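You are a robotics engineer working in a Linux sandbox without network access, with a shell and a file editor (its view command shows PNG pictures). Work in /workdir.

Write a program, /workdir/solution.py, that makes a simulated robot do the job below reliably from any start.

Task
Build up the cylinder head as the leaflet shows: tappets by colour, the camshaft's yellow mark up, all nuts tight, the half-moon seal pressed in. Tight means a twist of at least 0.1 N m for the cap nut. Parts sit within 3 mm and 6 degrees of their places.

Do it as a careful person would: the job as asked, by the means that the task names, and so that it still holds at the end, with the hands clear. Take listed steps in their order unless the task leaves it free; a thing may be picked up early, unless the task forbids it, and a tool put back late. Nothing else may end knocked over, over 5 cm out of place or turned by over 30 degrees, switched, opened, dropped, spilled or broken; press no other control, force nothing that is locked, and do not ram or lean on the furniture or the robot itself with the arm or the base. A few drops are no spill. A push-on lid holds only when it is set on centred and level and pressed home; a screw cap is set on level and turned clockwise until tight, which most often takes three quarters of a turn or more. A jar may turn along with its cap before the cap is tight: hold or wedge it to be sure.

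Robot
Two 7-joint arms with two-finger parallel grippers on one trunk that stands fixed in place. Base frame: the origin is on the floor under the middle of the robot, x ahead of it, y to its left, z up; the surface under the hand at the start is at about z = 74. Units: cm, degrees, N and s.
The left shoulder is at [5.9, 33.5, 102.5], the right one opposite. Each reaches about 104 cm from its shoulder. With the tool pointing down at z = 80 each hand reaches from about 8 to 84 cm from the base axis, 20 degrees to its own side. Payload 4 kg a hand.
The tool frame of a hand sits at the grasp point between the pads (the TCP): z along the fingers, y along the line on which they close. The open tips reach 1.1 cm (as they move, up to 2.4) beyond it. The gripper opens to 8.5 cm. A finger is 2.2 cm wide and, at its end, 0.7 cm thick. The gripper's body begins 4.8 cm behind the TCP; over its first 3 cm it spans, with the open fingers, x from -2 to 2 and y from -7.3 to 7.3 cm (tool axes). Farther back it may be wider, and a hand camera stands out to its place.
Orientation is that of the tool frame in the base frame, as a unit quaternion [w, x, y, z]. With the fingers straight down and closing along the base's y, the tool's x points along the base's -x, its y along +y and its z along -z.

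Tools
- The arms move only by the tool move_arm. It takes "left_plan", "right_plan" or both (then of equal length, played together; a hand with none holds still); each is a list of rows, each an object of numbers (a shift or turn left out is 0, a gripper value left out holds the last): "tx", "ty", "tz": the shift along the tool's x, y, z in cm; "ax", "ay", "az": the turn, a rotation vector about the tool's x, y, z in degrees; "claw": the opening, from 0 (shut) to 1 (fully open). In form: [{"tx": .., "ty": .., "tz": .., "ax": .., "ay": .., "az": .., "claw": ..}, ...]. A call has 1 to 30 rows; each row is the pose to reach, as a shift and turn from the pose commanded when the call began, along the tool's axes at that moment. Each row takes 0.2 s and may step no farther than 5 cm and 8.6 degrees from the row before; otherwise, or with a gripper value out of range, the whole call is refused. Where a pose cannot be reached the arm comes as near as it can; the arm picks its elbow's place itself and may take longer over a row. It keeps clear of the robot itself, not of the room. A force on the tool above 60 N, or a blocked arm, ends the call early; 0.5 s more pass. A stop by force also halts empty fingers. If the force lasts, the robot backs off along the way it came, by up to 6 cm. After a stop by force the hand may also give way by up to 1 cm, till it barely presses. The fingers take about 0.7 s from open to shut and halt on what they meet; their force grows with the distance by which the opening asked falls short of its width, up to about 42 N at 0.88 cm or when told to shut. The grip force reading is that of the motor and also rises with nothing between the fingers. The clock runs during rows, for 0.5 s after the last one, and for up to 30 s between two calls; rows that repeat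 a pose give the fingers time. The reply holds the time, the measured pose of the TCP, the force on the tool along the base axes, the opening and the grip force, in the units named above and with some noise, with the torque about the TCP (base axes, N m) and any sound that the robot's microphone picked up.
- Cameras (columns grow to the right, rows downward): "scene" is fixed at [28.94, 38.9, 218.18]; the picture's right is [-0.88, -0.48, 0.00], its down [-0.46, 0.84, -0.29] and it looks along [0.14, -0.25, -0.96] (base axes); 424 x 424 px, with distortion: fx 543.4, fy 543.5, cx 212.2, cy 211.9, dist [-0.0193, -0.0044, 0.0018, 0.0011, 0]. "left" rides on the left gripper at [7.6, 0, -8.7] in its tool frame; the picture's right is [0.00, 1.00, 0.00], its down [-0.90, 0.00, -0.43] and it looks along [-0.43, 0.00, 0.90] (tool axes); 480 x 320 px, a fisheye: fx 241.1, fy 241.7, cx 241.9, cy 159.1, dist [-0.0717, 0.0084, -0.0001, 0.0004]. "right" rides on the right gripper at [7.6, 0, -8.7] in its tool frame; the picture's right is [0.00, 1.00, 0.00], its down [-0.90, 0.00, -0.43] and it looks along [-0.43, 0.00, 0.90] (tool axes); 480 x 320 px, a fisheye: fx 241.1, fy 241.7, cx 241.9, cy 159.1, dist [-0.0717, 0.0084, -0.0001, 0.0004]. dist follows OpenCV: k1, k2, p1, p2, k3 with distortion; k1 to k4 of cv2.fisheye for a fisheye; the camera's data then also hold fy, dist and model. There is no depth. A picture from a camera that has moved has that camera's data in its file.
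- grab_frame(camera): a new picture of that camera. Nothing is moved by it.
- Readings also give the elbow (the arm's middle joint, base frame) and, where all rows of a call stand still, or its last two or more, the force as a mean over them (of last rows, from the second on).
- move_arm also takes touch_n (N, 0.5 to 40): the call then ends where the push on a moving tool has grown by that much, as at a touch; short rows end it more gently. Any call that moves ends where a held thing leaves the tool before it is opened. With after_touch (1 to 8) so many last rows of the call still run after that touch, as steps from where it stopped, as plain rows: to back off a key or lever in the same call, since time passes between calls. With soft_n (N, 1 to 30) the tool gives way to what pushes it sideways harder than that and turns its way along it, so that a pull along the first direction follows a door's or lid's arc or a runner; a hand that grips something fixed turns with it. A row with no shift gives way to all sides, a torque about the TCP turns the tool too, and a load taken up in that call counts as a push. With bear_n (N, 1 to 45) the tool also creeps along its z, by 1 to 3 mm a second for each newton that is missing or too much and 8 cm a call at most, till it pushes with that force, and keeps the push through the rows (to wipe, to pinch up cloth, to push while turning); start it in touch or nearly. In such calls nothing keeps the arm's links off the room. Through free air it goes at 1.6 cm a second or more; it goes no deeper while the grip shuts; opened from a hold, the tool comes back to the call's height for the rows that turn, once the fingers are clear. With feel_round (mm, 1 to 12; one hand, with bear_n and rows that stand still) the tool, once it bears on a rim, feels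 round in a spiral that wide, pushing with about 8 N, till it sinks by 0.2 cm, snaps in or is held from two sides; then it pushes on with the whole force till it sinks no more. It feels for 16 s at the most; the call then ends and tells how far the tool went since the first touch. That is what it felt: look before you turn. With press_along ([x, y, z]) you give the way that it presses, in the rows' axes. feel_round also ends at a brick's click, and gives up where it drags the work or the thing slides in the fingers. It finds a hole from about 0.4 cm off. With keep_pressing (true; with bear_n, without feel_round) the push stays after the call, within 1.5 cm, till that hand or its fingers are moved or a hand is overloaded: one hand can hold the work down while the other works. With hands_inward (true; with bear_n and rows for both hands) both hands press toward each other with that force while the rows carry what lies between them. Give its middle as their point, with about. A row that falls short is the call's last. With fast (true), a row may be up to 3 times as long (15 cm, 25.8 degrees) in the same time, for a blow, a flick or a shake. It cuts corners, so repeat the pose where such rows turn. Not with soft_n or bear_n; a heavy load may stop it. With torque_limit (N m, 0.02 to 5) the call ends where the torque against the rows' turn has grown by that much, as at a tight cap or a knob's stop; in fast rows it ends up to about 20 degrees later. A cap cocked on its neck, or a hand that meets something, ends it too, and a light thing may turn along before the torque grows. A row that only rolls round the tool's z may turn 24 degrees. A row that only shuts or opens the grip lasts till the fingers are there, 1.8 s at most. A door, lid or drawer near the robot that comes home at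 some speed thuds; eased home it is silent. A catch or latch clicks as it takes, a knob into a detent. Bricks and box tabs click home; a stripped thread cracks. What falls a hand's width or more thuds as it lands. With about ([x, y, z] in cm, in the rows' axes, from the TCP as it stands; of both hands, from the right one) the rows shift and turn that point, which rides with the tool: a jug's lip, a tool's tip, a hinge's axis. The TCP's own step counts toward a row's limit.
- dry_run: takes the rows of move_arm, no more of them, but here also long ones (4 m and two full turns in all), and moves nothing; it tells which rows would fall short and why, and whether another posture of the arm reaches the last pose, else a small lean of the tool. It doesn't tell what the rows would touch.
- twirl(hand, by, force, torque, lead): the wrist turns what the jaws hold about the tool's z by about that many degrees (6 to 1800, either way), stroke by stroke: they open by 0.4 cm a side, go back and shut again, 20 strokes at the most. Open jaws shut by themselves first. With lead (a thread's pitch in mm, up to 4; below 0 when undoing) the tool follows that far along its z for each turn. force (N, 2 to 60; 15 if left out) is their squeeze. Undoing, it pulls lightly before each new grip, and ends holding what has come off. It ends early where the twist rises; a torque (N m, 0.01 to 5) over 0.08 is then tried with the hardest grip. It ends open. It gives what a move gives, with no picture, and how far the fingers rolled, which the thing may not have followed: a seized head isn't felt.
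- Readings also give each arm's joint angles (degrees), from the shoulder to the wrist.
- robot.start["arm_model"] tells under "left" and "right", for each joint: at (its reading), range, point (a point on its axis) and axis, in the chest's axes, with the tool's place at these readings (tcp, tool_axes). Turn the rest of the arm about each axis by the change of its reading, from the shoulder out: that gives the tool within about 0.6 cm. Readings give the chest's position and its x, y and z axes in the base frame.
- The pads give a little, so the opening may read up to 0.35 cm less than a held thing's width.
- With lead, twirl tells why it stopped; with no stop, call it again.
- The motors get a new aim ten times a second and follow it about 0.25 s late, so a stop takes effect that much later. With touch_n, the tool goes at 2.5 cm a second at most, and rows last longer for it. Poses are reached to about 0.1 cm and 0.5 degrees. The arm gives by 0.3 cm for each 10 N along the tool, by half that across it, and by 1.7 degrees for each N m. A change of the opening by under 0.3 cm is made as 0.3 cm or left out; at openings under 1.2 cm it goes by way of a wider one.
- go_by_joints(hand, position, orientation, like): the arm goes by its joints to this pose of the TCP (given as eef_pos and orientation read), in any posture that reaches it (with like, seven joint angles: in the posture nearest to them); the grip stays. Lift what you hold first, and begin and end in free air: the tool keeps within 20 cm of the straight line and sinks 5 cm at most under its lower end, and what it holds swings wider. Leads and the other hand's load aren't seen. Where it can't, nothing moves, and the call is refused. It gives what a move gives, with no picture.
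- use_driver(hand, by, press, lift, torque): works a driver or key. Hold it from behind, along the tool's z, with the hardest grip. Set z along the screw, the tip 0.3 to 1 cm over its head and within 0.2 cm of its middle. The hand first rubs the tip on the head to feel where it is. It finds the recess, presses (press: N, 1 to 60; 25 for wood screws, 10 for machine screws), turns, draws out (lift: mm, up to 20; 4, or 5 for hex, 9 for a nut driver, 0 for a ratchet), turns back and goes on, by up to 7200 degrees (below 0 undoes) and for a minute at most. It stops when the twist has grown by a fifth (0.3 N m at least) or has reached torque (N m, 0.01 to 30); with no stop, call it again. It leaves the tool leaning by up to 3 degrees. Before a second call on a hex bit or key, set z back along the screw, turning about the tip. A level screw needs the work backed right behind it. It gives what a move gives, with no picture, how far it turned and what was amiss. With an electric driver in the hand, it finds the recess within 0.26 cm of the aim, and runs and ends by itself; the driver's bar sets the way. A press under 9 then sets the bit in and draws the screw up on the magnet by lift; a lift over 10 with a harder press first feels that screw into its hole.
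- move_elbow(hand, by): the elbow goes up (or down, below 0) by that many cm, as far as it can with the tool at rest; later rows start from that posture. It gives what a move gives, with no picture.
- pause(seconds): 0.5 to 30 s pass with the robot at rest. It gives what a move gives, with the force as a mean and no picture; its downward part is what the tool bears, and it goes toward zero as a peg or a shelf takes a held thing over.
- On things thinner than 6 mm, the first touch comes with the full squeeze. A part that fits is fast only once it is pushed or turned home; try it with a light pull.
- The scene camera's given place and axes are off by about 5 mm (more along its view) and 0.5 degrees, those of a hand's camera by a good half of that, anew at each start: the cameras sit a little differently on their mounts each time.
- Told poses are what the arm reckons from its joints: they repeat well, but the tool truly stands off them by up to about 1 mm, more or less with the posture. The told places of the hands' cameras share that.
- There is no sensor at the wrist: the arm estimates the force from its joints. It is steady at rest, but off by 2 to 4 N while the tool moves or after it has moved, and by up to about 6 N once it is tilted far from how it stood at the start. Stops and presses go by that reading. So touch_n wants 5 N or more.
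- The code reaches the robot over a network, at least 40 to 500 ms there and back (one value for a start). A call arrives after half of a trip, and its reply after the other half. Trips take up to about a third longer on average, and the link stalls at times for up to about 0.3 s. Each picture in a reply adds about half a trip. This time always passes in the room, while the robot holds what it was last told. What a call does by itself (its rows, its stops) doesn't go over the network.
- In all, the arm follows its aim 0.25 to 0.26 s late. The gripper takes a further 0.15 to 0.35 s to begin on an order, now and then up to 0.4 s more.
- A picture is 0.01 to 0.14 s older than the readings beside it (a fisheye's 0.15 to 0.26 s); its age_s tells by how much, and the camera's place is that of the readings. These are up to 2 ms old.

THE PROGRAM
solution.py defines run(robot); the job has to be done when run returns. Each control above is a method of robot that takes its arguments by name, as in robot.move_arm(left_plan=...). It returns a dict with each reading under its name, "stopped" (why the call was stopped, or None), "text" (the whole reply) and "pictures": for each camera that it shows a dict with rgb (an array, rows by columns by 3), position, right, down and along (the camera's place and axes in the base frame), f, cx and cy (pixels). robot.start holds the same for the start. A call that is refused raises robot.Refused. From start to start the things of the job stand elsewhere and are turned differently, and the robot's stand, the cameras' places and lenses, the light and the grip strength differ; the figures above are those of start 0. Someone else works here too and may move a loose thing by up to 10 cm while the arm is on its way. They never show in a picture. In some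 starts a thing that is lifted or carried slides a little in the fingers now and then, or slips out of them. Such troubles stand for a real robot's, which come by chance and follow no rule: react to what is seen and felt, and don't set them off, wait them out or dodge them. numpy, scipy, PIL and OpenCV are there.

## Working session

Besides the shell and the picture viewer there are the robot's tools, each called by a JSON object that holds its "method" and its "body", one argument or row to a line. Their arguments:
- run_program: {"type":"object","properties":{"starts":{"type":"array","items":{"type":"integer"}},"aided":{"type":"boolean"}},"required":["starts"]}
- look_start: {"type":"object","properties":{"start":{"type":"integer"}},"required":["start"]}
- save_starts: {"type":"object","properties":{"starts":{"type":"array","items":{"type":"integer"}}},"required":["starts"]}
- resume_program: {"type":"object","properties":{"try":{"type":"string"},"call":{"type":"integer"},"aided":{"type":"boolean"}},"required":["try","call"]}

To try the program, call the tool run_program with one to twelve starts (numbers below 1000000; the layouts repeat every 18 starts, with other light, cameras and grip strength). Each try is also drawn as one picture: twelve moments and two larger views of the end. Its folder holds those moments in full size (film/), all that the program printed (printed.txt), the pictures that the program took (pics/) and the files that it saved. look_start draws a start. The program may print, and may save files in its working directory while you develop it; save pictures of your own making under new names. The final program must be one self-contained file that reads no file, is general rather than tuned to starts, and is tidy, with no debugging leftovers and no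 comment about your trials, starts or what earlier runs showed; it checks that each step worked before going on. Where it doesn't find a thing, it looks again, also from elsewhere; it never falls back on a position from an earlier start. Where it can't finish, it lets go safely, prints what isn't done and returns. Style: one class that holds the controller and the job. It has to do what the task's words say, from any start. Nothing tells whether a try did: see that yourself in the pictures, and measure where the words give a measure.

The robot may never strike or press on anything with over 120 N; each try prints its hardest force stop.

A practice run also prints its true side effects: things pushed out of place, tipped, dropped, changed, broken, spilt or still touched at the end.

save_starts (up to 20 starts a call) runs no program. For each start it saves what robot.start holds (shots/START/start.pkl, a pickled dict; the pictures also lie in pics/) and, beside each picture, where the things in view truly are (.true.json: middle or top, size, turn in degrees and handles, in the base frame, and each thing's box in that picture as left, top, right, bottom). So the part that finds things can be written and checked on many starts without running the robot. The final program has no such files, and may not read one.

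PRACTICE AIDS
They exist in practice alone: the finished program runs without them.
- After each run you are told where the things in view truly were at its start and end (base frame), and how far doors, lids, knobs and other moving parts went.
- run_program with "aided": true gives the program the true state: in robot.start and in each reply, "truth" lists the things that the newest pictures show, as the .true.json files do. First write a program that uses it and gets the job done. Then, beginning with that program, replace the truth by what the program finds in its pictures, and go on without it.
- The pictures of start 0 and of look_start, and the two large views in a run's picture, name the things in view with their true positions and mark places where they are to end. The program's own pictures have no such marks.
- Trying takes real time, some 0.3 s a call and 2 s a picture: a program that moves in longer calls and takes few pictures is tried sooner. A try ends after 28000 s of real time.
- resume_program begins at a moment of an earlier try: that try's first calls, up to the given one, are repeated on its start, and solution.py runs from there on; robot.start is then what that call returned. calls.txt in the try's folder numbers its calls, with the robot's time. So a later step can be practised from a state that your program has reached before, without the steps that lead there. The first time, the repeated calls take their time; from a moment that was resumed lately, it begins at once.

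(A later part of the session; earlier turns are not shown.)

```bash
cd /workdir; python3 final.py; cat p2_vision.py p2b_parts.py
```

```text
unused: ['__init__']
2143 lines, longest 144

# ---------------------------------------------------------------- colours and shapes

# Hue range, least saturation and greatest saturation of each colour.
COLOURS = {"red": (-20, 8, .28, 1), "blue": (205, 245, .28, 1), "orange": (8, 24, .58, 1),
           "wood": (22, 38, .25, .65), "brass": (39, 66, .22, 1)}


def colour_mask(rgb, colour):
    low, high, weakest, strongest = COLOURS[colour]
    hue, saturation, value = cv2.split(cv2.cvtColor(np.clip(rgb, 1, None), cv2.COLOR_RGB2HSV))
    return ((hue - low) % 360 < high - low) & (saturation >= weakest) & (saturation <= strongest) & (value > 40)


def strength(rgb, colour):
    """A linear measure that is high on the colour and about zero on grey."""
    weights = {"red": (1, -.5, -.5), "orange": (1, -.3, -.7), "blue": (-.6, -.4, 1), "brass": (.5, .5, -1),
               "yellow": (.5, .5, -1), "dark": (-1 / 3,) * 3, "light": (1 / 3,) * 3}[colour]
    return rgb @ np.array(weights, np.float32)


def blobs(plan, mask, least, most):
    """The patches of a mask with an area in this range: middle, length, width and direction of each."""
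    count, labels, stats, _ = cv2.connectedComponentsWithStats((mask & plan.valid).astype(np.uint8))
    found = []
    for label in range(1, count):
        area = stats[label, cv2.CC_STAT_AREA] / plan.scale ** 2
        if least <= area <= most:
            points = plan.points[labels == label]
            spread, directions = np.linalg.eigh(np.cov(points[:, :2].T))
            width, length = np.sqrt(12 * np.abs(spread))
            found.append(Record(point=points.mean(0), area=area, length=length, width=width,
                                yaw=bearing(directions[:, 1]), points=points))
    return found


def steepest_falls(profiles):
    """Where each row falls fastest, as a fractional index, and by how much per sample."""
    fall = -gaussian_filter1d(profiles, 1., axis=1, order=1, mode="nearest")
    peak = fall[:, 1:-1].argmax(1) + 1
    before, at, after = (fall[np.arange(len(fall)), peak + k] for k in (-1, 0, 1))
    return peak + np.clip((after - before) / (2 * np.maximum(2 * at - before - after, 1e-6)), -1, 1), at


def fit_circle(view, centre, radius, colour):
    """Fits a level disc of this colour near `centre`; `support` is the share of its rim that agrees."""
    centre = np.array(centre, float)
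    spokes = np.array([unit(a) for a in np.arange(0, 360, 7.5)])
    model = np.c_[spokes[:, :2], np.ones(len(spokes))]
    pixel = np.linalg.norm(centre - view.place) / view.focal[0]
    for reach in (.75, .55, .4, .4):
        radii = radius * np.linspace(1 - reach, 1 + reach, 21)
        profiles = strength(sample(view, centre + spokes[:, None] * radii[:, None]), colour)
        index, fall = steepest_falls(profiles)
        edge = np.interp(index, np.arange(len(radii)), radii)
        strong = fall > max(.3 * np.percentile(fall, 75), .3)
        weights = strong + 1e-6
        for tolerance in (2, 1, .6, .4, .4):
            fit = np.linalg.lstsq(model * weights[:, None], edge * weights, rcond=None)[0]
            error = edge - model @ fit
            weights = strong / (1 + (error / (tolerance * pixel)) ** 2) + 1e-6
        centre[:2] += np.clip(fit[:2], -radius, radius)
    return Record(point=centre, radius=fit[2], support=float(np.mean(strong & (np.abs(error) < .6 * pixel))),
                  contrast=float(np.median(profiles[:, :4].mean(1) - profiles[:, -4:].mean(1))))


# ---------------------------------------------------------------- the head

def find_head(views):
    """The head's rough pose from the row of red and blue dots on its floor, or None."""
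    dots = []
    for view in views:
        plan = plan_view(view, np.array([55., 0., FLOOR_Z]), 42, 8)
        for colour in ("red", "blue"):
            dots += [(colour, b.point) for b in blobs(plan, colour_mask(plan.rgb, colour), .2, 1.6)]
    if len(dots) < 4:
        return None
    points = np.array([point for _, point in dots])
    alike = np.array([[colour == wanted for colour, _ in dots] for _, wanted in BORES])
    best, best_score = None, 0
    for a, b in product(range(len(dots)), repeat=2):
        span, yaw = flat_distance(points[a], points[b]), wrap(bearing(points[b] - points[a]) - 90)
        if span < 8 or abs(yaw) > 60:
            continue
        for i, j in combinations(range(len(BORES)), 2):
            if alike[i, a] and alike[j, b] and abs(BORES[j][0] - BORES[i][0] - span) < .7:
                middle = at_height((points[a] + points[b]) / 2, 0)
                head = Record(origin=middle - (BORES[i][0] + BORES[j][0]) / 2 * unit(yaw + 90) - DOT_V * unit(yaw), yaw=yaw)
                gaps = np.linalg.norm(dot_places(head)[:, None] - points, axis=2)
                match = np.where(alike, np.clip(1.3 - gaps, 0, .8), 0)
                score = match.max(1).sum() + .1 * match.sum()
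                if score > best_score and (match.max(1) > .4).sum() >= 5:
                    best, best_score = head, score
    return best


def dot_places(head):
    return np.array([on_head(head, u, DOT_V, FLOOR_Z) for u, _ in BORES])


def see_dots(view, head):
    """The floor dots that a view shows whole, as (number, pixel)."""
    seen = []
    for number, place in enumerate(dot_places(head)):
        if not in_picture(view, place, 12):
            continue
        colour = BORES[number][1]
        plan = plan_view(view, place, 2.5, 16)
        blur = .02 + .55 * np.linalg.norm(place - view.place) / view.focal[0]
        for blob in blobs(plan, colour_mask(plan.rgb, colour), .3, 1.6):
            dot = fit_circle(view, blob.point, DOT_RADIUS, colour)
            if dot.support > .85 and -blur < dot.radius - DOT_RADIUS < .05 and flat_distance(dot.point, place) < 2:
                seen.append((number, project(view, dot.point)))
    return seen


def fit_mount(sightings, head):
    """The camera's error of mounting and the head's pose that best explain the dots in several views."""
    def errors(x):
        places = dot_places(Record(origin=at_height(x[6:8], 0), yaw=x[8]))
        misses = [project(remounted(view, x[:6]), places[[n for n, _ in dots]]) - [pixel for _, pixel in dots]
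                  for view, dots in sightings if dots]
        return np.r_[np.concatenate(misses).ravel(), x[:3] * 1., x[3:6] * 1.]

    fit = least_squares(errors, np.r_[np.zeros(6), head.origin[:2], head.yaw], loss="soft_l1", f_scale=.4)
    return fit.x[:6], Record(origin=at_height(fit.x[6:8], 0), yaw=fit.x[8]), float(np.sqrt(np.mean(fit.fun[:-6] ** 2)))


def colour_balance(picture):
    """Gains that make the grey bench and metal, which fill most of a picture, come out neutral."""
    rgb = picture["rgb"][20:230, 100:380].reshape(-1, 3).astype(float) + 1
    light = rgb.mean(1)
    dim = rgb[(light > 25) & (light <= max(np.percentile(light, 60), 40))]
    return 1 / np.median(dim / dim.mean(1, keepdims=True), axis=0)



# ---------------------------------------------------------------- loose parts

def disc(plan, diameter):
    return cv2.getStructuringElement(cv2.MORPH_ELLIPSE, (int(diameter * plan.scale) | 1,) * 2)


def closed(plan, image, diameter):
    return cv2.morphologyEx(image.astype(np.float32), cv2.MORPH_CLOSE, disc(plan, diameter))


def spot_caps(view, plan):
    """Caps show as two black holes in a bright bar."""
    light = strength(plan.rgb, "light")
    holes = [b.point for b in blobs(plan, light < .55 * closed(plan, light, 1.5) - 12, .12, 1.3) if b.length < 1.7]
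    found = []
    for a, b in combinations(holes, 2):
        if abs(flat_distance(a, b) - 2 * STUD_V) < .45:
            yaw = bearing(b - a)
            along = np.linspace(a, b, 9)[2:-2]
            left, bar, right = (np.median(strength(sample(view, along[None] + side * unit(yaw + 90)), "light"))
                                for side in (-1.45, 0, 1.45))
            if bar > 1.25 * max(left, right) or bar > 1.6 * min(left, right) and bar > 1.05 * max(left, right):
                found.append(Record(point=(a + b) / 2, yaw=yaw))
    return found


def spot(view, plan, kind):
    """What looks like a part of this kind in a plan view, each with its point and yaw."""
    if kind == "cap":
        return spot_caps(view, plan)
    if kind == "nut":
        mask = closed(plan, colour_mask(plan.rgb, "brass"), 1.1) > .5
        return [b for b in blobs(plan, mask, 1.2, 5.5) if b.width > 1.1 and b.length < 3.6]
    if kind == "seal":
        return [b for b in blobs(plan, colour_mask(plan.rgb, "orange"), 2.5, 12) if b.length < 5.5]
    return [b for b in blobs(plan, colour_mask(plan.rgb, kind), 2, 6) if b.length < 1.5 * b.width]


def measure_tappet(view, part):
    top = fit_circle(view, part.point, DISC_RADIUS[part.kind], part.kind)
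    size = top.radius / DISC_RADIUS[part.kind]
    if top.support > .7 and abs(size - 1) < .15 and top.contrast > 8:
        return Record(point=top.point, yaw=part.yaw, size=size)


def measure_hole(view, point, kind):
    """Fits the black hole of a cap or nut that lies within a centimetre of this point."""
    plan = plan_view(view, point, 1.9, 20)
    light = strength(plan.rgb, "light")
    depth = gaussian_filter(closed(plan, light, 1.3) - light, 4)
    pits = (depth == cv2.dilate(depth, disc(plan, .6))) & (np.linalg.norm(plan.points - point, axis=2) < 1.1)
    holes = [fit_circle(view, pit, HOLE_RADIUS[kind], "dark") for pit in plan.points[pits][np.argsort(-depth[pits])[:3]]]
    holes = [hole for hole in holes if hole.support > .7 and abs(hole.radius - HOLE_RADIUS[kind]) < .1 and hole.contrast > 8]
    return max(holes, key=lambda hole: hole.support + hole.contrast / 200, default=None)


def measure_cap(view, part):
    holes = [measure_hole(view, part.point + side * STUD_V * unit(part.yaw), "cap") for side in (-1, 1)]
    if all(holes):
        a, b = (hole.point for hole in holes)
        size = flat_distance(a, b) / (2 * STUD_V)
        if abs(size - 1) < .1:
            return Record(point=(a + b) / 2, yaw=bearing(b - a), size=size)


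def measure_nut(view, part):
    """The yaw is that of a corner of the hexagon."""
    hole = measure_hole(view, part.point, "nut")
    if hole:
        angles = np.arange(0, 360, 5)
        ring = np.array([[hole.point + radius * unit(a) for a in angles] for radius in (.74, .8, .86, .92)])
        wave = strength(sample(view, ring), "light").sum(0) @ np.exp(6j * np.radians(angles))
        return Record(point=hole.point, yaw=np.degrees(np.angle(wave)) / 6, size=hole.radius / HOLE_RADIUS["nut"])


def edge_offsets(view, points, way, colour, reach=.5):
    """How far from each point, along `way`, a colour ends, and how sharply."""
    steps = np.linspace(-reach, reach, 21)
    index, fall = steepest_falls(strength(sample(view, np.asarray(points)[:, None] + steps[:, None] * way), colour))
    return np.interp(index, np.arange(len(steps)), steps), fall


def measure_held_nut(view, part):
    """Between the fingers a nut's hole shows badly, so this goes by its top's far corner and its flange's near edge."""
    toward = unit(part.yaw + 60 * round(wrap(bearing(view.place - part.point) - part.yaw) / 60))
    sideways = np.outer((-.15, 0, .15), np.cross(UP, toward))
    far, far_fall = edge_offsets(view, part.point - .71 * toward + sideways, -toward, "brass")
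    near, near_fall = edge_offsets(view, part.point + .87 * toward - 1.35 * UP + sideways, toward, "brass")
    if min(np.median(far_fall), np.median(near_fall)) > 1:
        far, near = np.median(far), np.median(near)
        return Record(point=part.point + (near - far) / 2 * toward, yaw=part.yaw, size=1 + (near + far) / 2.4)


def measure_seal(view, part):
    """Goes by the long edge of the seal's top that is farther from the camera, as its belly shows on the near side."""
    length, width, _ = SIZE["seal"]
    point, yaw = part.point, part.yaw
    for reach in (1., .6, .3):
        along, across = unit(yaw), unit(yaw + 90)
        away = -across if (view.place - point) @ across > 0 else across
        stations = np.linspace(-1.3, 1.3, 9)
        offsets, fall = edge_offsets(view, point + width / 2 * away + np.outer(stations, along), away, "orange", reach)
        slope, shift = np.polyfit(stations, offsets, 1, w=fall.clip(.01))
        point, yaw = point + shift * away, yaw + np.degrees(np.arctan(slope)) * (away @ across)
        ends = [edge_offsets(view, [point + .65 * away + side * length / 2 * unit(yaw)], side * unit(yaw), "orange", reach)[0][0]
                for side in (-1, 1)]
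        point = point + (ends[1] - ends[0]) / 2 * unit(yaw)
    size = 1 + sum(ends) / length
    if np.median(fall) > 1.5 and np.std(offsets) < .06 and abs(size - 1) < .12:
        return Record(point=point, yaw=yaw, size=size)


def measure(view, part):
    """The exact place and yaw of a part that stands near its point, and how large it looks there; or None."""
    return {"cap": measure_cap, "nut": measure_nut, "seal": measure_seal}.get(part.kind, measure_tappet)(view, part)


def match_sights(sights, lowest, highest):
    """Points between two heights at which several views see a thing; sights are (view, thing seen)."""
    if len(sights) < 2:
        return []
    heights = np.arange(lowest, highest + .1, .25)
    tracks = np.array([slide_to_height(view, np.tile(seen.point, (len(heights), 1)), heights) for view, seen in sights])
    unused, found = np.ones(len(sights), bool), []
    while unused.sum() >= 2:
        gaps = np.linalg.norm(tracks[:, None] - tracks[None], axis=3)
        agreement = np.clip(1 - gaps / .7, 0, None) * (unused[:, None] & unused)[..., None]
        first, level = np.unravel_index(agreement.sum(1).argmax(), agreement.shape[1:])
        group = [sights[k] for k in np.flatnonzero(agreement[first, :, level])]
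        unused &= gaps[first, :, level] > 1.1
        if len(group) < 2:
            break
        if max(flat_distance(a.place, b.place) for (a, _), (b, _) in combinations(group, 2)) > 6:
            point = crossing([(view.place, seen.point) for view, seen in group])
            _, steepest = min(group, key=lambda sight: flat_distance(sight[0].place, point))
            if lowest < point[2] < highest:
                found.append(Record(point=point, yaw=steepest.yaw, votes=len(group)))
    return found
```

```bash
cd /workdir; ls; wc -l solution.py; cat final.py; ls runs 2>/dev/null | tail
```

```text
a.py
brief.sh
build.sh
cases
cases.idx
cases.py
cd.py
cd2.py
cd3.py
cl.sh
crop.py
cs.sh
cv.py
dev.py
dl.sh
ds.py
e.py
ed.py
ev.py
final.py
fp.py
geo.py
gs.py
lg.sh
lib.py
mont.py
mp.py
ns.py
o1
o2
old
orc.py
ov.sh
p1_geom.py
p2_vision.py
p2b_parts.py
p2c_shaft.py
p2d_bench.py
p2e_search.py
p2f_shape.py
p3_robot.py
p4_work.py
pics
rank.py
rings.py
runs
shots
slips.py
solution.py
st.py
start0
states
t1.py
t10.py
t11.py
t12.py
t13.py
t14.py
t15.py
t16.py
t17.py
t18.py
t2.py
t3.py
t4.py
t5.py
t6.py
t7.py
t8.py
t9.py
tapeio.py
tp.py
truth.py
v
x_cam.py
x_capdata.py
x_drag.py
x_drop.py
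x_nut.py
x_over.py
x_seal.py
x_topple.py
2142 solution.py
# final.py : writes the tidy solution.py
import re,ast,sys
s=''.join(open(f).read() for f in ('p1_geom.py','p2_vision.py','p2b_parts.py','p2c_shaft.py','p2d_bench.py','p2e_search.py','p2f_shape.py','p3_robot.py','p4_work.py'))
s=re.sub(r'(?m)^ *note\(.*\n','',s)
s=re.sub(r'(?m)^ *if TWIRL < 500:\n.*\n','',s)
s=re.sub(r'(?m)^ *touch = self.pose\(hand\)\[0\] - home\n','',s)
s=s.replace('if GATE and not','if not')
s=re.sub(r'\n{4,}','\n\n\n',s)
s+='\n\ndef run(robot):\n    HeadBuilder(robot).build()\n'
t=ast.parse(s)
for w in ('note','TWIRL','GATE','SHOW'): assert not re.search(r'\b'+w+r'\b',s),w
names=[n.name for n in ast.walk(t) if isinstance(n,(ast.FunctionDef,ast.ClassDef))]+[n.id for n in ast.walk(t) if isinstance(n,ast.Name) and n.id.isupper() and isinstance(n.ctx,ast.Store)]
print('unused:',[n for n in names if len(re.findall(r'\b'+n+r'\b',s))<2])
import builtins
G={n.name for n in t.body if isinstance(n,(ast.FunctionDef,ast.ClassDef))}|{x.id for n in t.body if isinstance(n,ast.Assign) for x in ast.walk(n) if isinstance(x,ast.Name) and isinstance(x.ctx,ast.Store)}|{(a.asname or a.name) for n in t.body if isinstance(n,(ast.Import,ast.ImportFrom)) for a in n.names}|set(dir(builtins))
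for f in [n for c in t.body for n in ([c] if isinstance(c,ast.FunctionDef) else c.body if isinstance(c,ast.ClassDef) else []) if isinstance(n,ast.FunctionDef)]:
    st={x.id for x in ast.walk(f) if isinstance(x,ast.Name) and isinstance(x.ctx,ast.Store)}|{x.arg for x in ast.walk(f) if isinstance(x,ast.arg)}|{x.name for x in ast.walk(f) if isinstance(x,(ast.FunctionDef,ast.ExceptHandler)) and x is not f and x.name}
    ld={x.id for x in ast.walk(f) if isinstance(x,ast.Name) and isinstance(x.ctx,ast.Load)}
    if st-ld-{'_','self'}: print('unused in',f.name,st-ld-{'_','self'})
    if ld-st-G: print('UNDEFINED in',f.name,ld-st-G)
print(len(s.split('\n')),'lines, longest',max(map(len,s.split('\n'))))
open(sys.argv[1] if len(sys.argv)>1 else 'solution.py','w').write(s)
025_start8
025_start9
026_start6
027_start6
028_start101
028_start104
028_start107
028_start110
028_start113
028_start116
```

```bash
cd /workdir; cat p2c_shaft.py p2f_shape.py
```

```text
# ---------------------------------------------------------------- the camshaft

def shaft_axes(shaft):
    """Along the shaft toward its flange, level across it, and upward."""
    across = unit(shaft.yaw + 90)
    along = turn(-shaft.pitch * across) @ unit(shaft.yaw)
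    return along, across, np.cross(along, across)


def shaft_outline(view, shaft, shifts):
    """How plainly both edges of the bare shaft show, for each station along it and each shift sideways."""
    along, across, _ = shaft_axes(shaft)
    stations = shaft.point + SHAFT_BARE[:, None] * along
    normal = np.cross(along, shaft.point - view.place)
    normal /= np.linalg.norm(normal)
    offsets = np.arange(shifts[0] - 1.9, shifts[-1] + 1.9, .05)
    strip = np.log(np.clip(sample(view, stations[:, None] + offsets[:, None] * normal), 0, None) + 20)
    edges = np.linalg.norm(gaussian_filter1d(strip, 1.5, axis=1, order=1), axis=2)
    edges = edges / (edges + .06) * in_picture(view, stations)[:, None]
    left, right, far_left, far_right = (np.array([np.interp(shifts * (normal @ across) + d, offsets, row) for row in edges])
                                        for d in (-SHAFT_RADIUS, SHAFT_RADIUS, -1.6, 1.6))
    return np.sqrt(left * right) - .25 * (far_left + far_right)


def fit_shaft(views, shaft, reach):
    """The shaft moved sideways onto its outline in views from above, with a score for how plain that is."""
    shifts = np.arange(-reach, reach + .01, .025)
    share = (SHAFT_BARE - SHAFT_TIP) / (SHAFT_MARK - SHAFT_TIP)
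    at_tip, at_flange = np.indices((len(shifts),) * 2)
    picks = np.rint(at_tip[..., None] * (1 - share) + at_flange[..., None] * share).astype(int)
    outline = np.mean([shaft_outline(view, shaft, shifts) for view in views], axis=0)
    lines = gaussian_filter(outline[np.arange(len(share)), picks].mean(2), 1.5)
    best = np.unravel_index(lines.argmax(), lines.shape)
    slope, shift = np.polyfit([SHAFT_TIP, SHAFT_MARK], shifts[list(best)], 1)
    return changed(shaft, point=shaft.point + shift * unit(shaft.yaw + 90), yaw=shaft.yaw + np.degrees(slope), score=lines[best])


def fit_mark(views, shaft):
    """The roll of the yellow mark about the shaft's axis and its shift along it, or None if it isn't seen."""
    along, across, upward = shaft_axes(shaft)
    bar = [(u, w, FLANGE_RADIUS) for u in np.linspace(-.5, .5, 7) for w in np.linspace(-.35, .35, 5)]
    bar += [(-.55, w, r) for r in np.linspace(1.3, 2.2, 3) for w in np.linspace(-.35, .35, 5)]
    bar = np.array(bar) @ [along, across, upward]
    roll, shift = 0., 0.
    for rolls, shifts in ((np.arange(-108, 109, 6), np.arange(-1.5, 1.6, .25)), (np.arange(-9, 9.1, .5), np.arange(-.4, .41, .025))):
        rolled = np.array([bar @ turn((roll + r) * along).T for r in rolls])
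        points = shaft.point + rolled[:, None] + (SHAFT_MARK + shift + shifts)[:, None, None] * along
        points = points.reshape(-1, len(bar), 3)
        yellow = 0
        for view in views:
            rgb = sample(view, points)
            yellow = yellow + (np.clip(strength(rgb, "yellow") / np.maximum(rgb[..., 0], 60) - .2, 0, 1) * in_picture(view, points)).mean(1)
        yellow = gaussian_filter(yellow.reshape(len(rolls), len(shifts)), 1.)
        i, j = np.unravel_index(yellow.argmax(), yellow.shape)
        roll, shift = roll + rolls[i], shift + shifts[j]
    return Record(roll=roll, shift=shift, score=yellow[i, j] / len(views)) if yellow[i, j] > .08 else None


def shaft_edges():
    """Points of the camshaft, along it, across the line of sight and toward the camera. Their weights tell how its edges run there:
    lengthwise on the bare shaft, crosswise at the steps. They cancel out along any plain straight edge.
    """
    cams = [u - SHAFT_SEAT_U for u, _ in BORES]
    steps = [(u + side * .6, CAM_RADIUS) for u in cams for side in (-1, 1)] + [(u, CAM_RADIUS) for u in SHAFT_COLLARS]
    steps += [(SHAFT_TIP, SHAFT_RADIUS)] * 2 + [(SHAFT_MARK - .55, SHAFT_RADIUS), (SHAFT_MARK + .45, FLANGE_RADIUS)]
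    across = np.linspace(-.9, .9, 5)
    edges = [(u, w, np.sqrt(radius ** 2 - w ** 2), -1 / len(steps)) for u, radius in steps for w in across]
    edges += [(u, w, np.sqrt(SHAFT_RADIUS ** 2 - w ** 2), 1 / len(SHAFT_BARE)) for u in SHAFT_BARE for w in across]
    return np.array(edges)[:, :3], np.array(edges)[:, 3] / len(across)


def normalised(vectors):
    return vectors / np.linalg.norm(vectors, axis=-1, keepdims=True)


def shaft_likeness(maps, points, ways):
    """How well the edge maps show a camshaft at each of these points, with its flange in each of these directions."""
    edges, weights = shaft_edges()
    total, shown = 0, 1.5
    for view in maps:
        across = normalised(np.cross(view.place - points, ways))
        places = points[:, None] + edges @ np.stack([ways, across, np.cross(ways, across)], 1)
        pixels = project(view, places).astype(np.float32)
        dx, dy = normalised(project(view, places + .2 * ways[:, None]) - pixels).T
        layers = cv2.remap(view.layers, pixels[..., 0], pixels[..., 1], cv2.INTER_LINEAR).T
        seen = in_picture(view, places, 8, True) * weights
        lengthwise = seen.T * (layers[0] * (dx ** 2 - dy ** 2) + layers[1] * 2 * dx * dy)
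        total = total + lengthwise[weights > 0].sum(0) + np.minimum(lengthwise[weights < 0].sum(0), 0)
        shown = shown + np.abs(seen).sum(1)
    return 2 * total / shown


def sight_shaft(view, z):
    """The point and direction at which one view looks most like a camshaft that lies level at this height."""
    plan, (edges, weights) = plan_view(view, at_height(view.place, z + 1.2), 36, 8), shaft_edges()
    layers = (edge_map(plan, "camshaft", 1.2).layers * in_picture(view, plan.points, 8, True)[..., None])[::2, ::2]
    points = slide_to_height(view, plan.points[::2, ::2], z).reshape(-1, 3)
    best = 0, None, None
    for yaw in range(0, 360, 2):
        patterns = np.zeros((2, 149, 149), np.float32)
        columns, rows, _ = np.rint(turn(yaw * UP) @ edges.T * 4 + 74).astype(int)
        np.add.at(patterns, ((weights < 0) * 1, rows, columns), weights)
        lengthwise = layers[..., :2] @ unit(2 * yaw)[:2].astype(np.float32)
        bare, steps = (cv2.filter2D(lengthwise, -1, pattern, borderType=cv2.BORDER_CONSTANT) for pattern in patterns)
        match = bare + np.minimum(steps, 0)
        best = max(best, (match.max(), points[match.argmax()], unit(yaw)), key=lambda sight: sight[0])
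    return best[1:]


def climb_shaft(maps, point, way, steps):
    """Shifts and swings a camshaft in ever smaller steps till the edge maps show it best."""
    nudges = np.array(list(product((0, -1, 1), repeat=5)))
    nudges = nudges[np.abs(nudges).sum(1) <= 2]
    for step in steps:
        for _ in range(8):
            across = normalised(np.cross(UP, way))
            frame = np.array([way, across, np.cross(way, across)])
            points, ways = point + step * nudges[:, :3] @ frame, normalised(way + step / 10 * nudges[:, 3:] @ frame[1:])
            scores = shaft_likeness(maps, points, ways)
            point, way = points[scores.argmax()], ways[scores.argmax()]
            if scores.argmax() == 0:
                break
    return changed(new_part("camshaft", point, bearing(way), pitch=np.degrees(np.arcsin(way[2]))), score=scores.max())


def find_shaft(views):
    """The camshaft's likeliest pose but for its roll: what one view shows is slid and swung along its lines of sight till all agree."""
    rough, fine = ([edge_map(view, "camshaft", blur) for view in views] for blur in (1.3, .5))
    best = Record(score=0.)
    for z in (REST_Z, 75.9, 79., 81.5, RIM_Z, 87., 89.):
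        for view in views:
            point, way = sight_shaft(view, z)
            across = normalised(np.cross(view.place - point, way))
            middles = slide_to_height(view, np.tile(point - SHAFT_SEAT_U * way, (9, 1)), z + np.linspace(-2, 2, 9))
            ways = [side * turn(swing * across) @ way for swing in range(-24, 25, 2) for side in (-1, 1)]
            middles, ways = np.array(list(product(middles, ways))).swapaxes(0, 1)
            scores = shaft_likeness(rough, middles + SHAFT_SEAT_U * ways, ways)
            k = scores.argmax()
            if scores[k] > .5 * best.score:
                best = max(best, climb_shaft(fine, middles[k] + SHAFT_SEAT_U * ways[k], ways[k], (.3, .15)), key=lambda shaft: shaft.score)
        if best.score > .185:
            way = shaft_axes(best)[0]
            lookalikes = [(best.point + (u + (side - 1) * SHAFT_SEAT_U) * way, side * way) for u in SADDLES for side in (1, -1)]
            return max((climb_shaft(fine, *pose, (.3, .15)) for pose in lookalikes), key=lambda shaft: shaft.score)
    return best
```

```bash
cd /workdir; grep -n "size=\|votes=\|\* 1\.[^0-9]\|how large it looks\|\.size\b\|\.votes" p*.py; wc -l p*.py
```

```text
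p2_vision.py:123:        return np.r_[np.concatenate(misses).ravel(), x[:3] * 1., x[3:6] * 1.]
p2b_parts.py:45:        return Record(point=top.point, yaw=part.yaw, size=size)
p2b_parts.py:65:            return Record(point=(a + b) / 2, yaw=bearing(b - a), size=size)
p2b_parts.py:75:        return Record(point=hole.point, yaw=np.degrees(np.angle(wave)) / 6, size=hole.radius / HOLE_RADIUS["nut"])
p2b_parts.py:93:        return Record(point=part.point + (near - far) / 2 * toward, yaw=part.yaw, size=1 + (near + far) / 2.4)
p2b_parts.py:112:        return Record(point=point, yaw=yaw, size=size)
p2b_parts.py:116:    """The exact place and yaw of a part that stands near its point, and how large it looks there; or None."""
p2b_parts.py:139:                found.append(Record(point=point, yaw=steepest.yaw, votes=len(group)))
   253 p1_geom.py
   135 p2_vision.py
   140 p2b_parts.py
    58 p2c_shaft.py
   265 p2d_bench.py
   195 p2e_search.py
    89 p2f_shape.py
   592 p3_robot.py
   435 p4_work.py
  2162 total
```

```bash
cd /workdir; cat p2b_parts.py; sed -n 110,135p p2_vision.py
```

```text
# ---------------------------------------------------------------- loose parts

def disc(plan, diameter):
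    return cv2.getStructuringElement(cv2.MORPH_ELLIPSE, (int(diameter * plan.scale) | 1,) * 2)


def closed(plan, image, diameter):
    return cv2.morphologyEx(image.astype(np.float32), cv2.MORPH_CLOSE, disc(plan, diameter))


def spot_caps(view, plan):
    """Caps show as two black holes in a bright bar."""
    light = strength(plan.rgb, "light")
    holes = [b.point for b in blobs(plan, light < .55 * closed(plan, light, 1.5) - 12, .12, 1.3) if b.length < 1.7]
    found = []
    for a, b in combinations(holes, 2):
        if abs(flat_distance(a, b) - 2 * STUD_V) < .45:
            yaw = bearing(b - a)
            along = np.linspace(a, b, 9)[2:-2]
            left, bar, right = (np.median(strength(sample(view, along[None] + side * unit(yaw + 90)), "light"))
                                for side in (-1.45, 0, 1.45))
            if bar > 1.25 * max(left, right) or bar > 1.6 * min(left, right) and bar > 1.05 * max(left, right):
                found.append(Record(point=(a + b) / 2, yaw=yaw))
    return found


def spot(view, plan, kind):
    """What looks like a part of this kind in a plan view, each with its point and yaw."""
    if kind == "cap":
        return spot_caps(view, plan)
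    if kind == "nut":
        mask = closed(plan, colour_mask(plan.rgb, "brass"), 1.1) > .5
        return [b for b in blobs(plan, mask, 1.2, 5.5) if b.width > 1.1 and b.length < 3.6]
    if kind == "seal":
        return [b for b in blobs(plan, colour_mask(plan.rgb, "orange"), 2.5, 12) if b.length < 5.5]
    return [b for b in blobs(plan, colour_mask(plan.rgb, kind), 2, 6) if b.length < 1.5 * b.width]


def measure_tappet(view, part):
    top = fit_circle(view, part.point, DISC_RADIUS[part.kind], part.kind)
    size = top.radius / DISC_RADIUS[part.kind]
    if top.support > .7 and abs(size - 1) < .15 and top.contrast > 8:
        return Record(point=top.point, yaw=part.yaw, size=size)


def measure_hole(view, point, kind):
    """Fits the black hole of a cap or nut that lies within a centimetre of this point."""
    plan = plan_view(view, point, 1.9, 20)
    light = strength(plan.rgb, "light")
    depth = gaussian_filter(closed(plan, light, 1.3) - light, 4)
    pits = (depth == cv2.dilate(depth, disc(plan, .6))) & (np.linalg.norm(plan.points - point, axis=2) < 1.1)
    holes = [fit_circle(view, pit, HOLE_RADIUS[kind], "dark") for pit in plan.points[pits][np.argsort(-depth[pits])[:3]]]
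    holes = [hole for hole in holes if hole.support > .7 and abs(hole.radius - HOLE_RADIUS[kind]) < .1 and hole.contrast > 8]
    return max(holes, key=lambda hole: hole.support + hole.contrast / 200, default=None)


def measure_cap(view, part):
    holes = [measure_hole(view, part.point + side * STUD_V * unit(part.yaw), "cap") for side in (-1, 1)]
    if all(holes):
        a, b = (hole.point for hole in holes)
        size = flat_distance(a, b) / (2 * STUD_V)
        if abs(size - 1) < .1:
            return Record(point=(a + b) / 2, yaw=bearing(b - a), size=size)


def measure_nut(view, part):
    """The yaw is that of a corner of the hexagon."""
    hole = measure_hole(view, part.point, "nut")
    if hole:
        angles = np.arange(0, 360, 5)
        ring = np.array([[hole.point + radius * unit(a) for a in angles] for radius in (.74, .8, .86, .92)])
        wave = strength(sample(view, ring), "light").sum(0) @ np.exp(6j * np.radians(angles))
        return Record(point=hole.point, yaw=np.degrees(np.angle(wave)) / 6, size=hole.radius / HOLE_RADIUS["nut"])


def edge_offsets(view, points, way, colour, reach=.5):
    """How far from each point, along `way`, a colour ends, and how sharply."""
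    steps = np.linspace(-reach, reach, 21)
    index, fall = steepest_falls(strength(sample(view, np.asarray(points)[:, None] + steps[:, None] * way), colour))
    return np.interp(index, np.arange(len(steps)), steps), fall


def measure_held_nut(view, part):
    """Between the fingers a nut's hole shows badly, so this goes by its top's far corner and its flange's near edge."""
    toward = unit(part.yaw + 60 * round(wrap(bearing(view.place - part.point) - part.yaw) / 60))
    sideways = np.outer((-.15, 0, .15), np.cross(UP, toward))
    far, far_fall = edge_offsets(view, part.point - .71 * toward + sideways, -toward, "brass")
    near, near_fall = edge_offsets(view, part.point + .87 * toward - 1.35 * UP + sideways, toward, "brass")
    if min(np.median(far_fall), np.median(near_fall)) > 1:
        far, near = np.median(far), np.median(near)
        return Record(point=part.point + (near - far) / 2 * toward, yaw=part.yaw, size=1 + (near + far) / 2.4)


def measure_seal(view, part):
    """Goes by the long edge of the seal's top that is farther from the camera, as its belly shows on the near side."""
    length, width, _ = SIZE["seal"]
    point, yaw = part.point, part.yaw
    for reach in (1., .6, .3):
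        along, across = unit(yaw), unit(yaw + 90)
        away = -across if (view.place - point) @ across > 0 else across
        stations = np.linspace(-1.3, 1.3, 9)
        offsets, fall = edge_offsets(view, point + width / 2 * away + np.outer(stations, along), away, "orange", reach)
        slope, shift = np.polyfit(stations, offsets, 1, w=fall.clip(.01))
        point, yaw = point + shift * away, yaw + np.degrees(np.arctan(slope)) * (away @ across)
        ends = [edge_offsets(view, [point + .65 * away + side * length / 2 * unit(yaw)], side * unit(yaw), "orange", reach)[0][0]
                for side in (-1, 1)]
        point = point + (ends[1] - ends[0]) / 2 * unit(yaw)
    size = 1 + sum(ends) / length
    if np.median(fall) > 1.5 and np.std(offsets) < .06 and abs(size - 1) < .12:
        return Record(point=point, yaw=yaw, size=size)


def measure(view, part):
    """The exact place and yaw of a part that stands near its point, and how large it looks there; or None."""
    return {"cap": measure_cap, "nut": measure_nut, "seal": measure_seal}.get(part.kind, measure_tappet)(view, part)


def match_sights(sights, lowest, highest):
    """Points between two heights at which several views see a thing; sights are (view, thing seen)."""
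    if len(sights) < 2:
        return []
    heights = np.arange(lowest, highest + .1, .25)
    tracks = np.array([slide_to_height(view, np.tile(seen.point, (len(heights), 1)), heights) for view, seen in sights])
    unused, found = np.ones(len(sights), bool), []
    while unused.sum() >= 2:
        gaps = np.linalg.norm(tracks[:, None] - tracks[None], axis=3)
        agreement = np.clip(1 - gaps / .7, 0, None) * (unused[:, None] & unused)[..., None]
        first, level = np.unravel_index(agreement.sum(1).argmax(), agreement.shape[1:])
        group = [sights[k] for k in np.flatnonzero(agreement[first, :, level])]
        unused &= gaps[first, :, level] > 1.1
        if len(group) < 2:
            break
        if max(flat_distance(a.place, b.place) for (a, _), (b, _) in combinations(group, 2)) > 6:
            point = crossing([(view.place, seen.point) for view, seen in group])
            _, steepest = min(group, key=lambda sight: flat_distance(sight[0].place, point))
            if lowest < point[2] < highest:
                found.append(Record(point=point, yaw=steepest.yaw, votes=len(group)))
    return found
        for blob in blobs(plan, colour_mask(plan.rgb, colour), .3, 1.6):
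            dot = fit_circle(view, blob.point, DOT_RADIUS, colour)
            if dot.support > .85 and -blur < dot.radius - DOT_RADIUS < .05 and flat_distance(dot.point, place) < 2:
                seen.append((number, project(view, dot.point)))
    return seen


def fit_mount(sightings, head):
    """The camera's error of mounting and the head's pose that best explain the dots in several views."""
    def errors(x):
        places = dot_places(Record(origin=at_height(x[6:8], 0), yaw=x[8]))
        misses = [project(remounted(view, x[:6]), places[[n for n, _ in dots]]) - [pixel for _, pixel in dots]
                  for view, dots in sightings if dots]
        return np.r_[np.concatenate(misses).ravel(), x[:3] * 1., x[3:6] * 1.]

    fit = least_squares(errors, np.r_[np.zeros(6), head.origin[:2], head.yaw], loss="soft_l1", f_scale=.4)
    return fit.x[:6], Record(origin=at_height(fit.x[6:8], 0), yaw=fit.x[8]), float(np.sqrt(np.mean(fit.fun[:-6] ** 2)))


def colour_balance(picture):
    """Gains that make the grey bench and metal, which fill most of a picture, come out neutral."""
    rgb = picture["rgb"][20:230, 100:380].reshape(-1, 3).astype(float) + 1
    light = rgb.mean(1)
    dim = rgb[(light > 25) & (light <= max(np.percentile(light, 60), 40))]
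    return 1 / np.median(dim / dim.mean(1, keepdims=True), axis=0)
```

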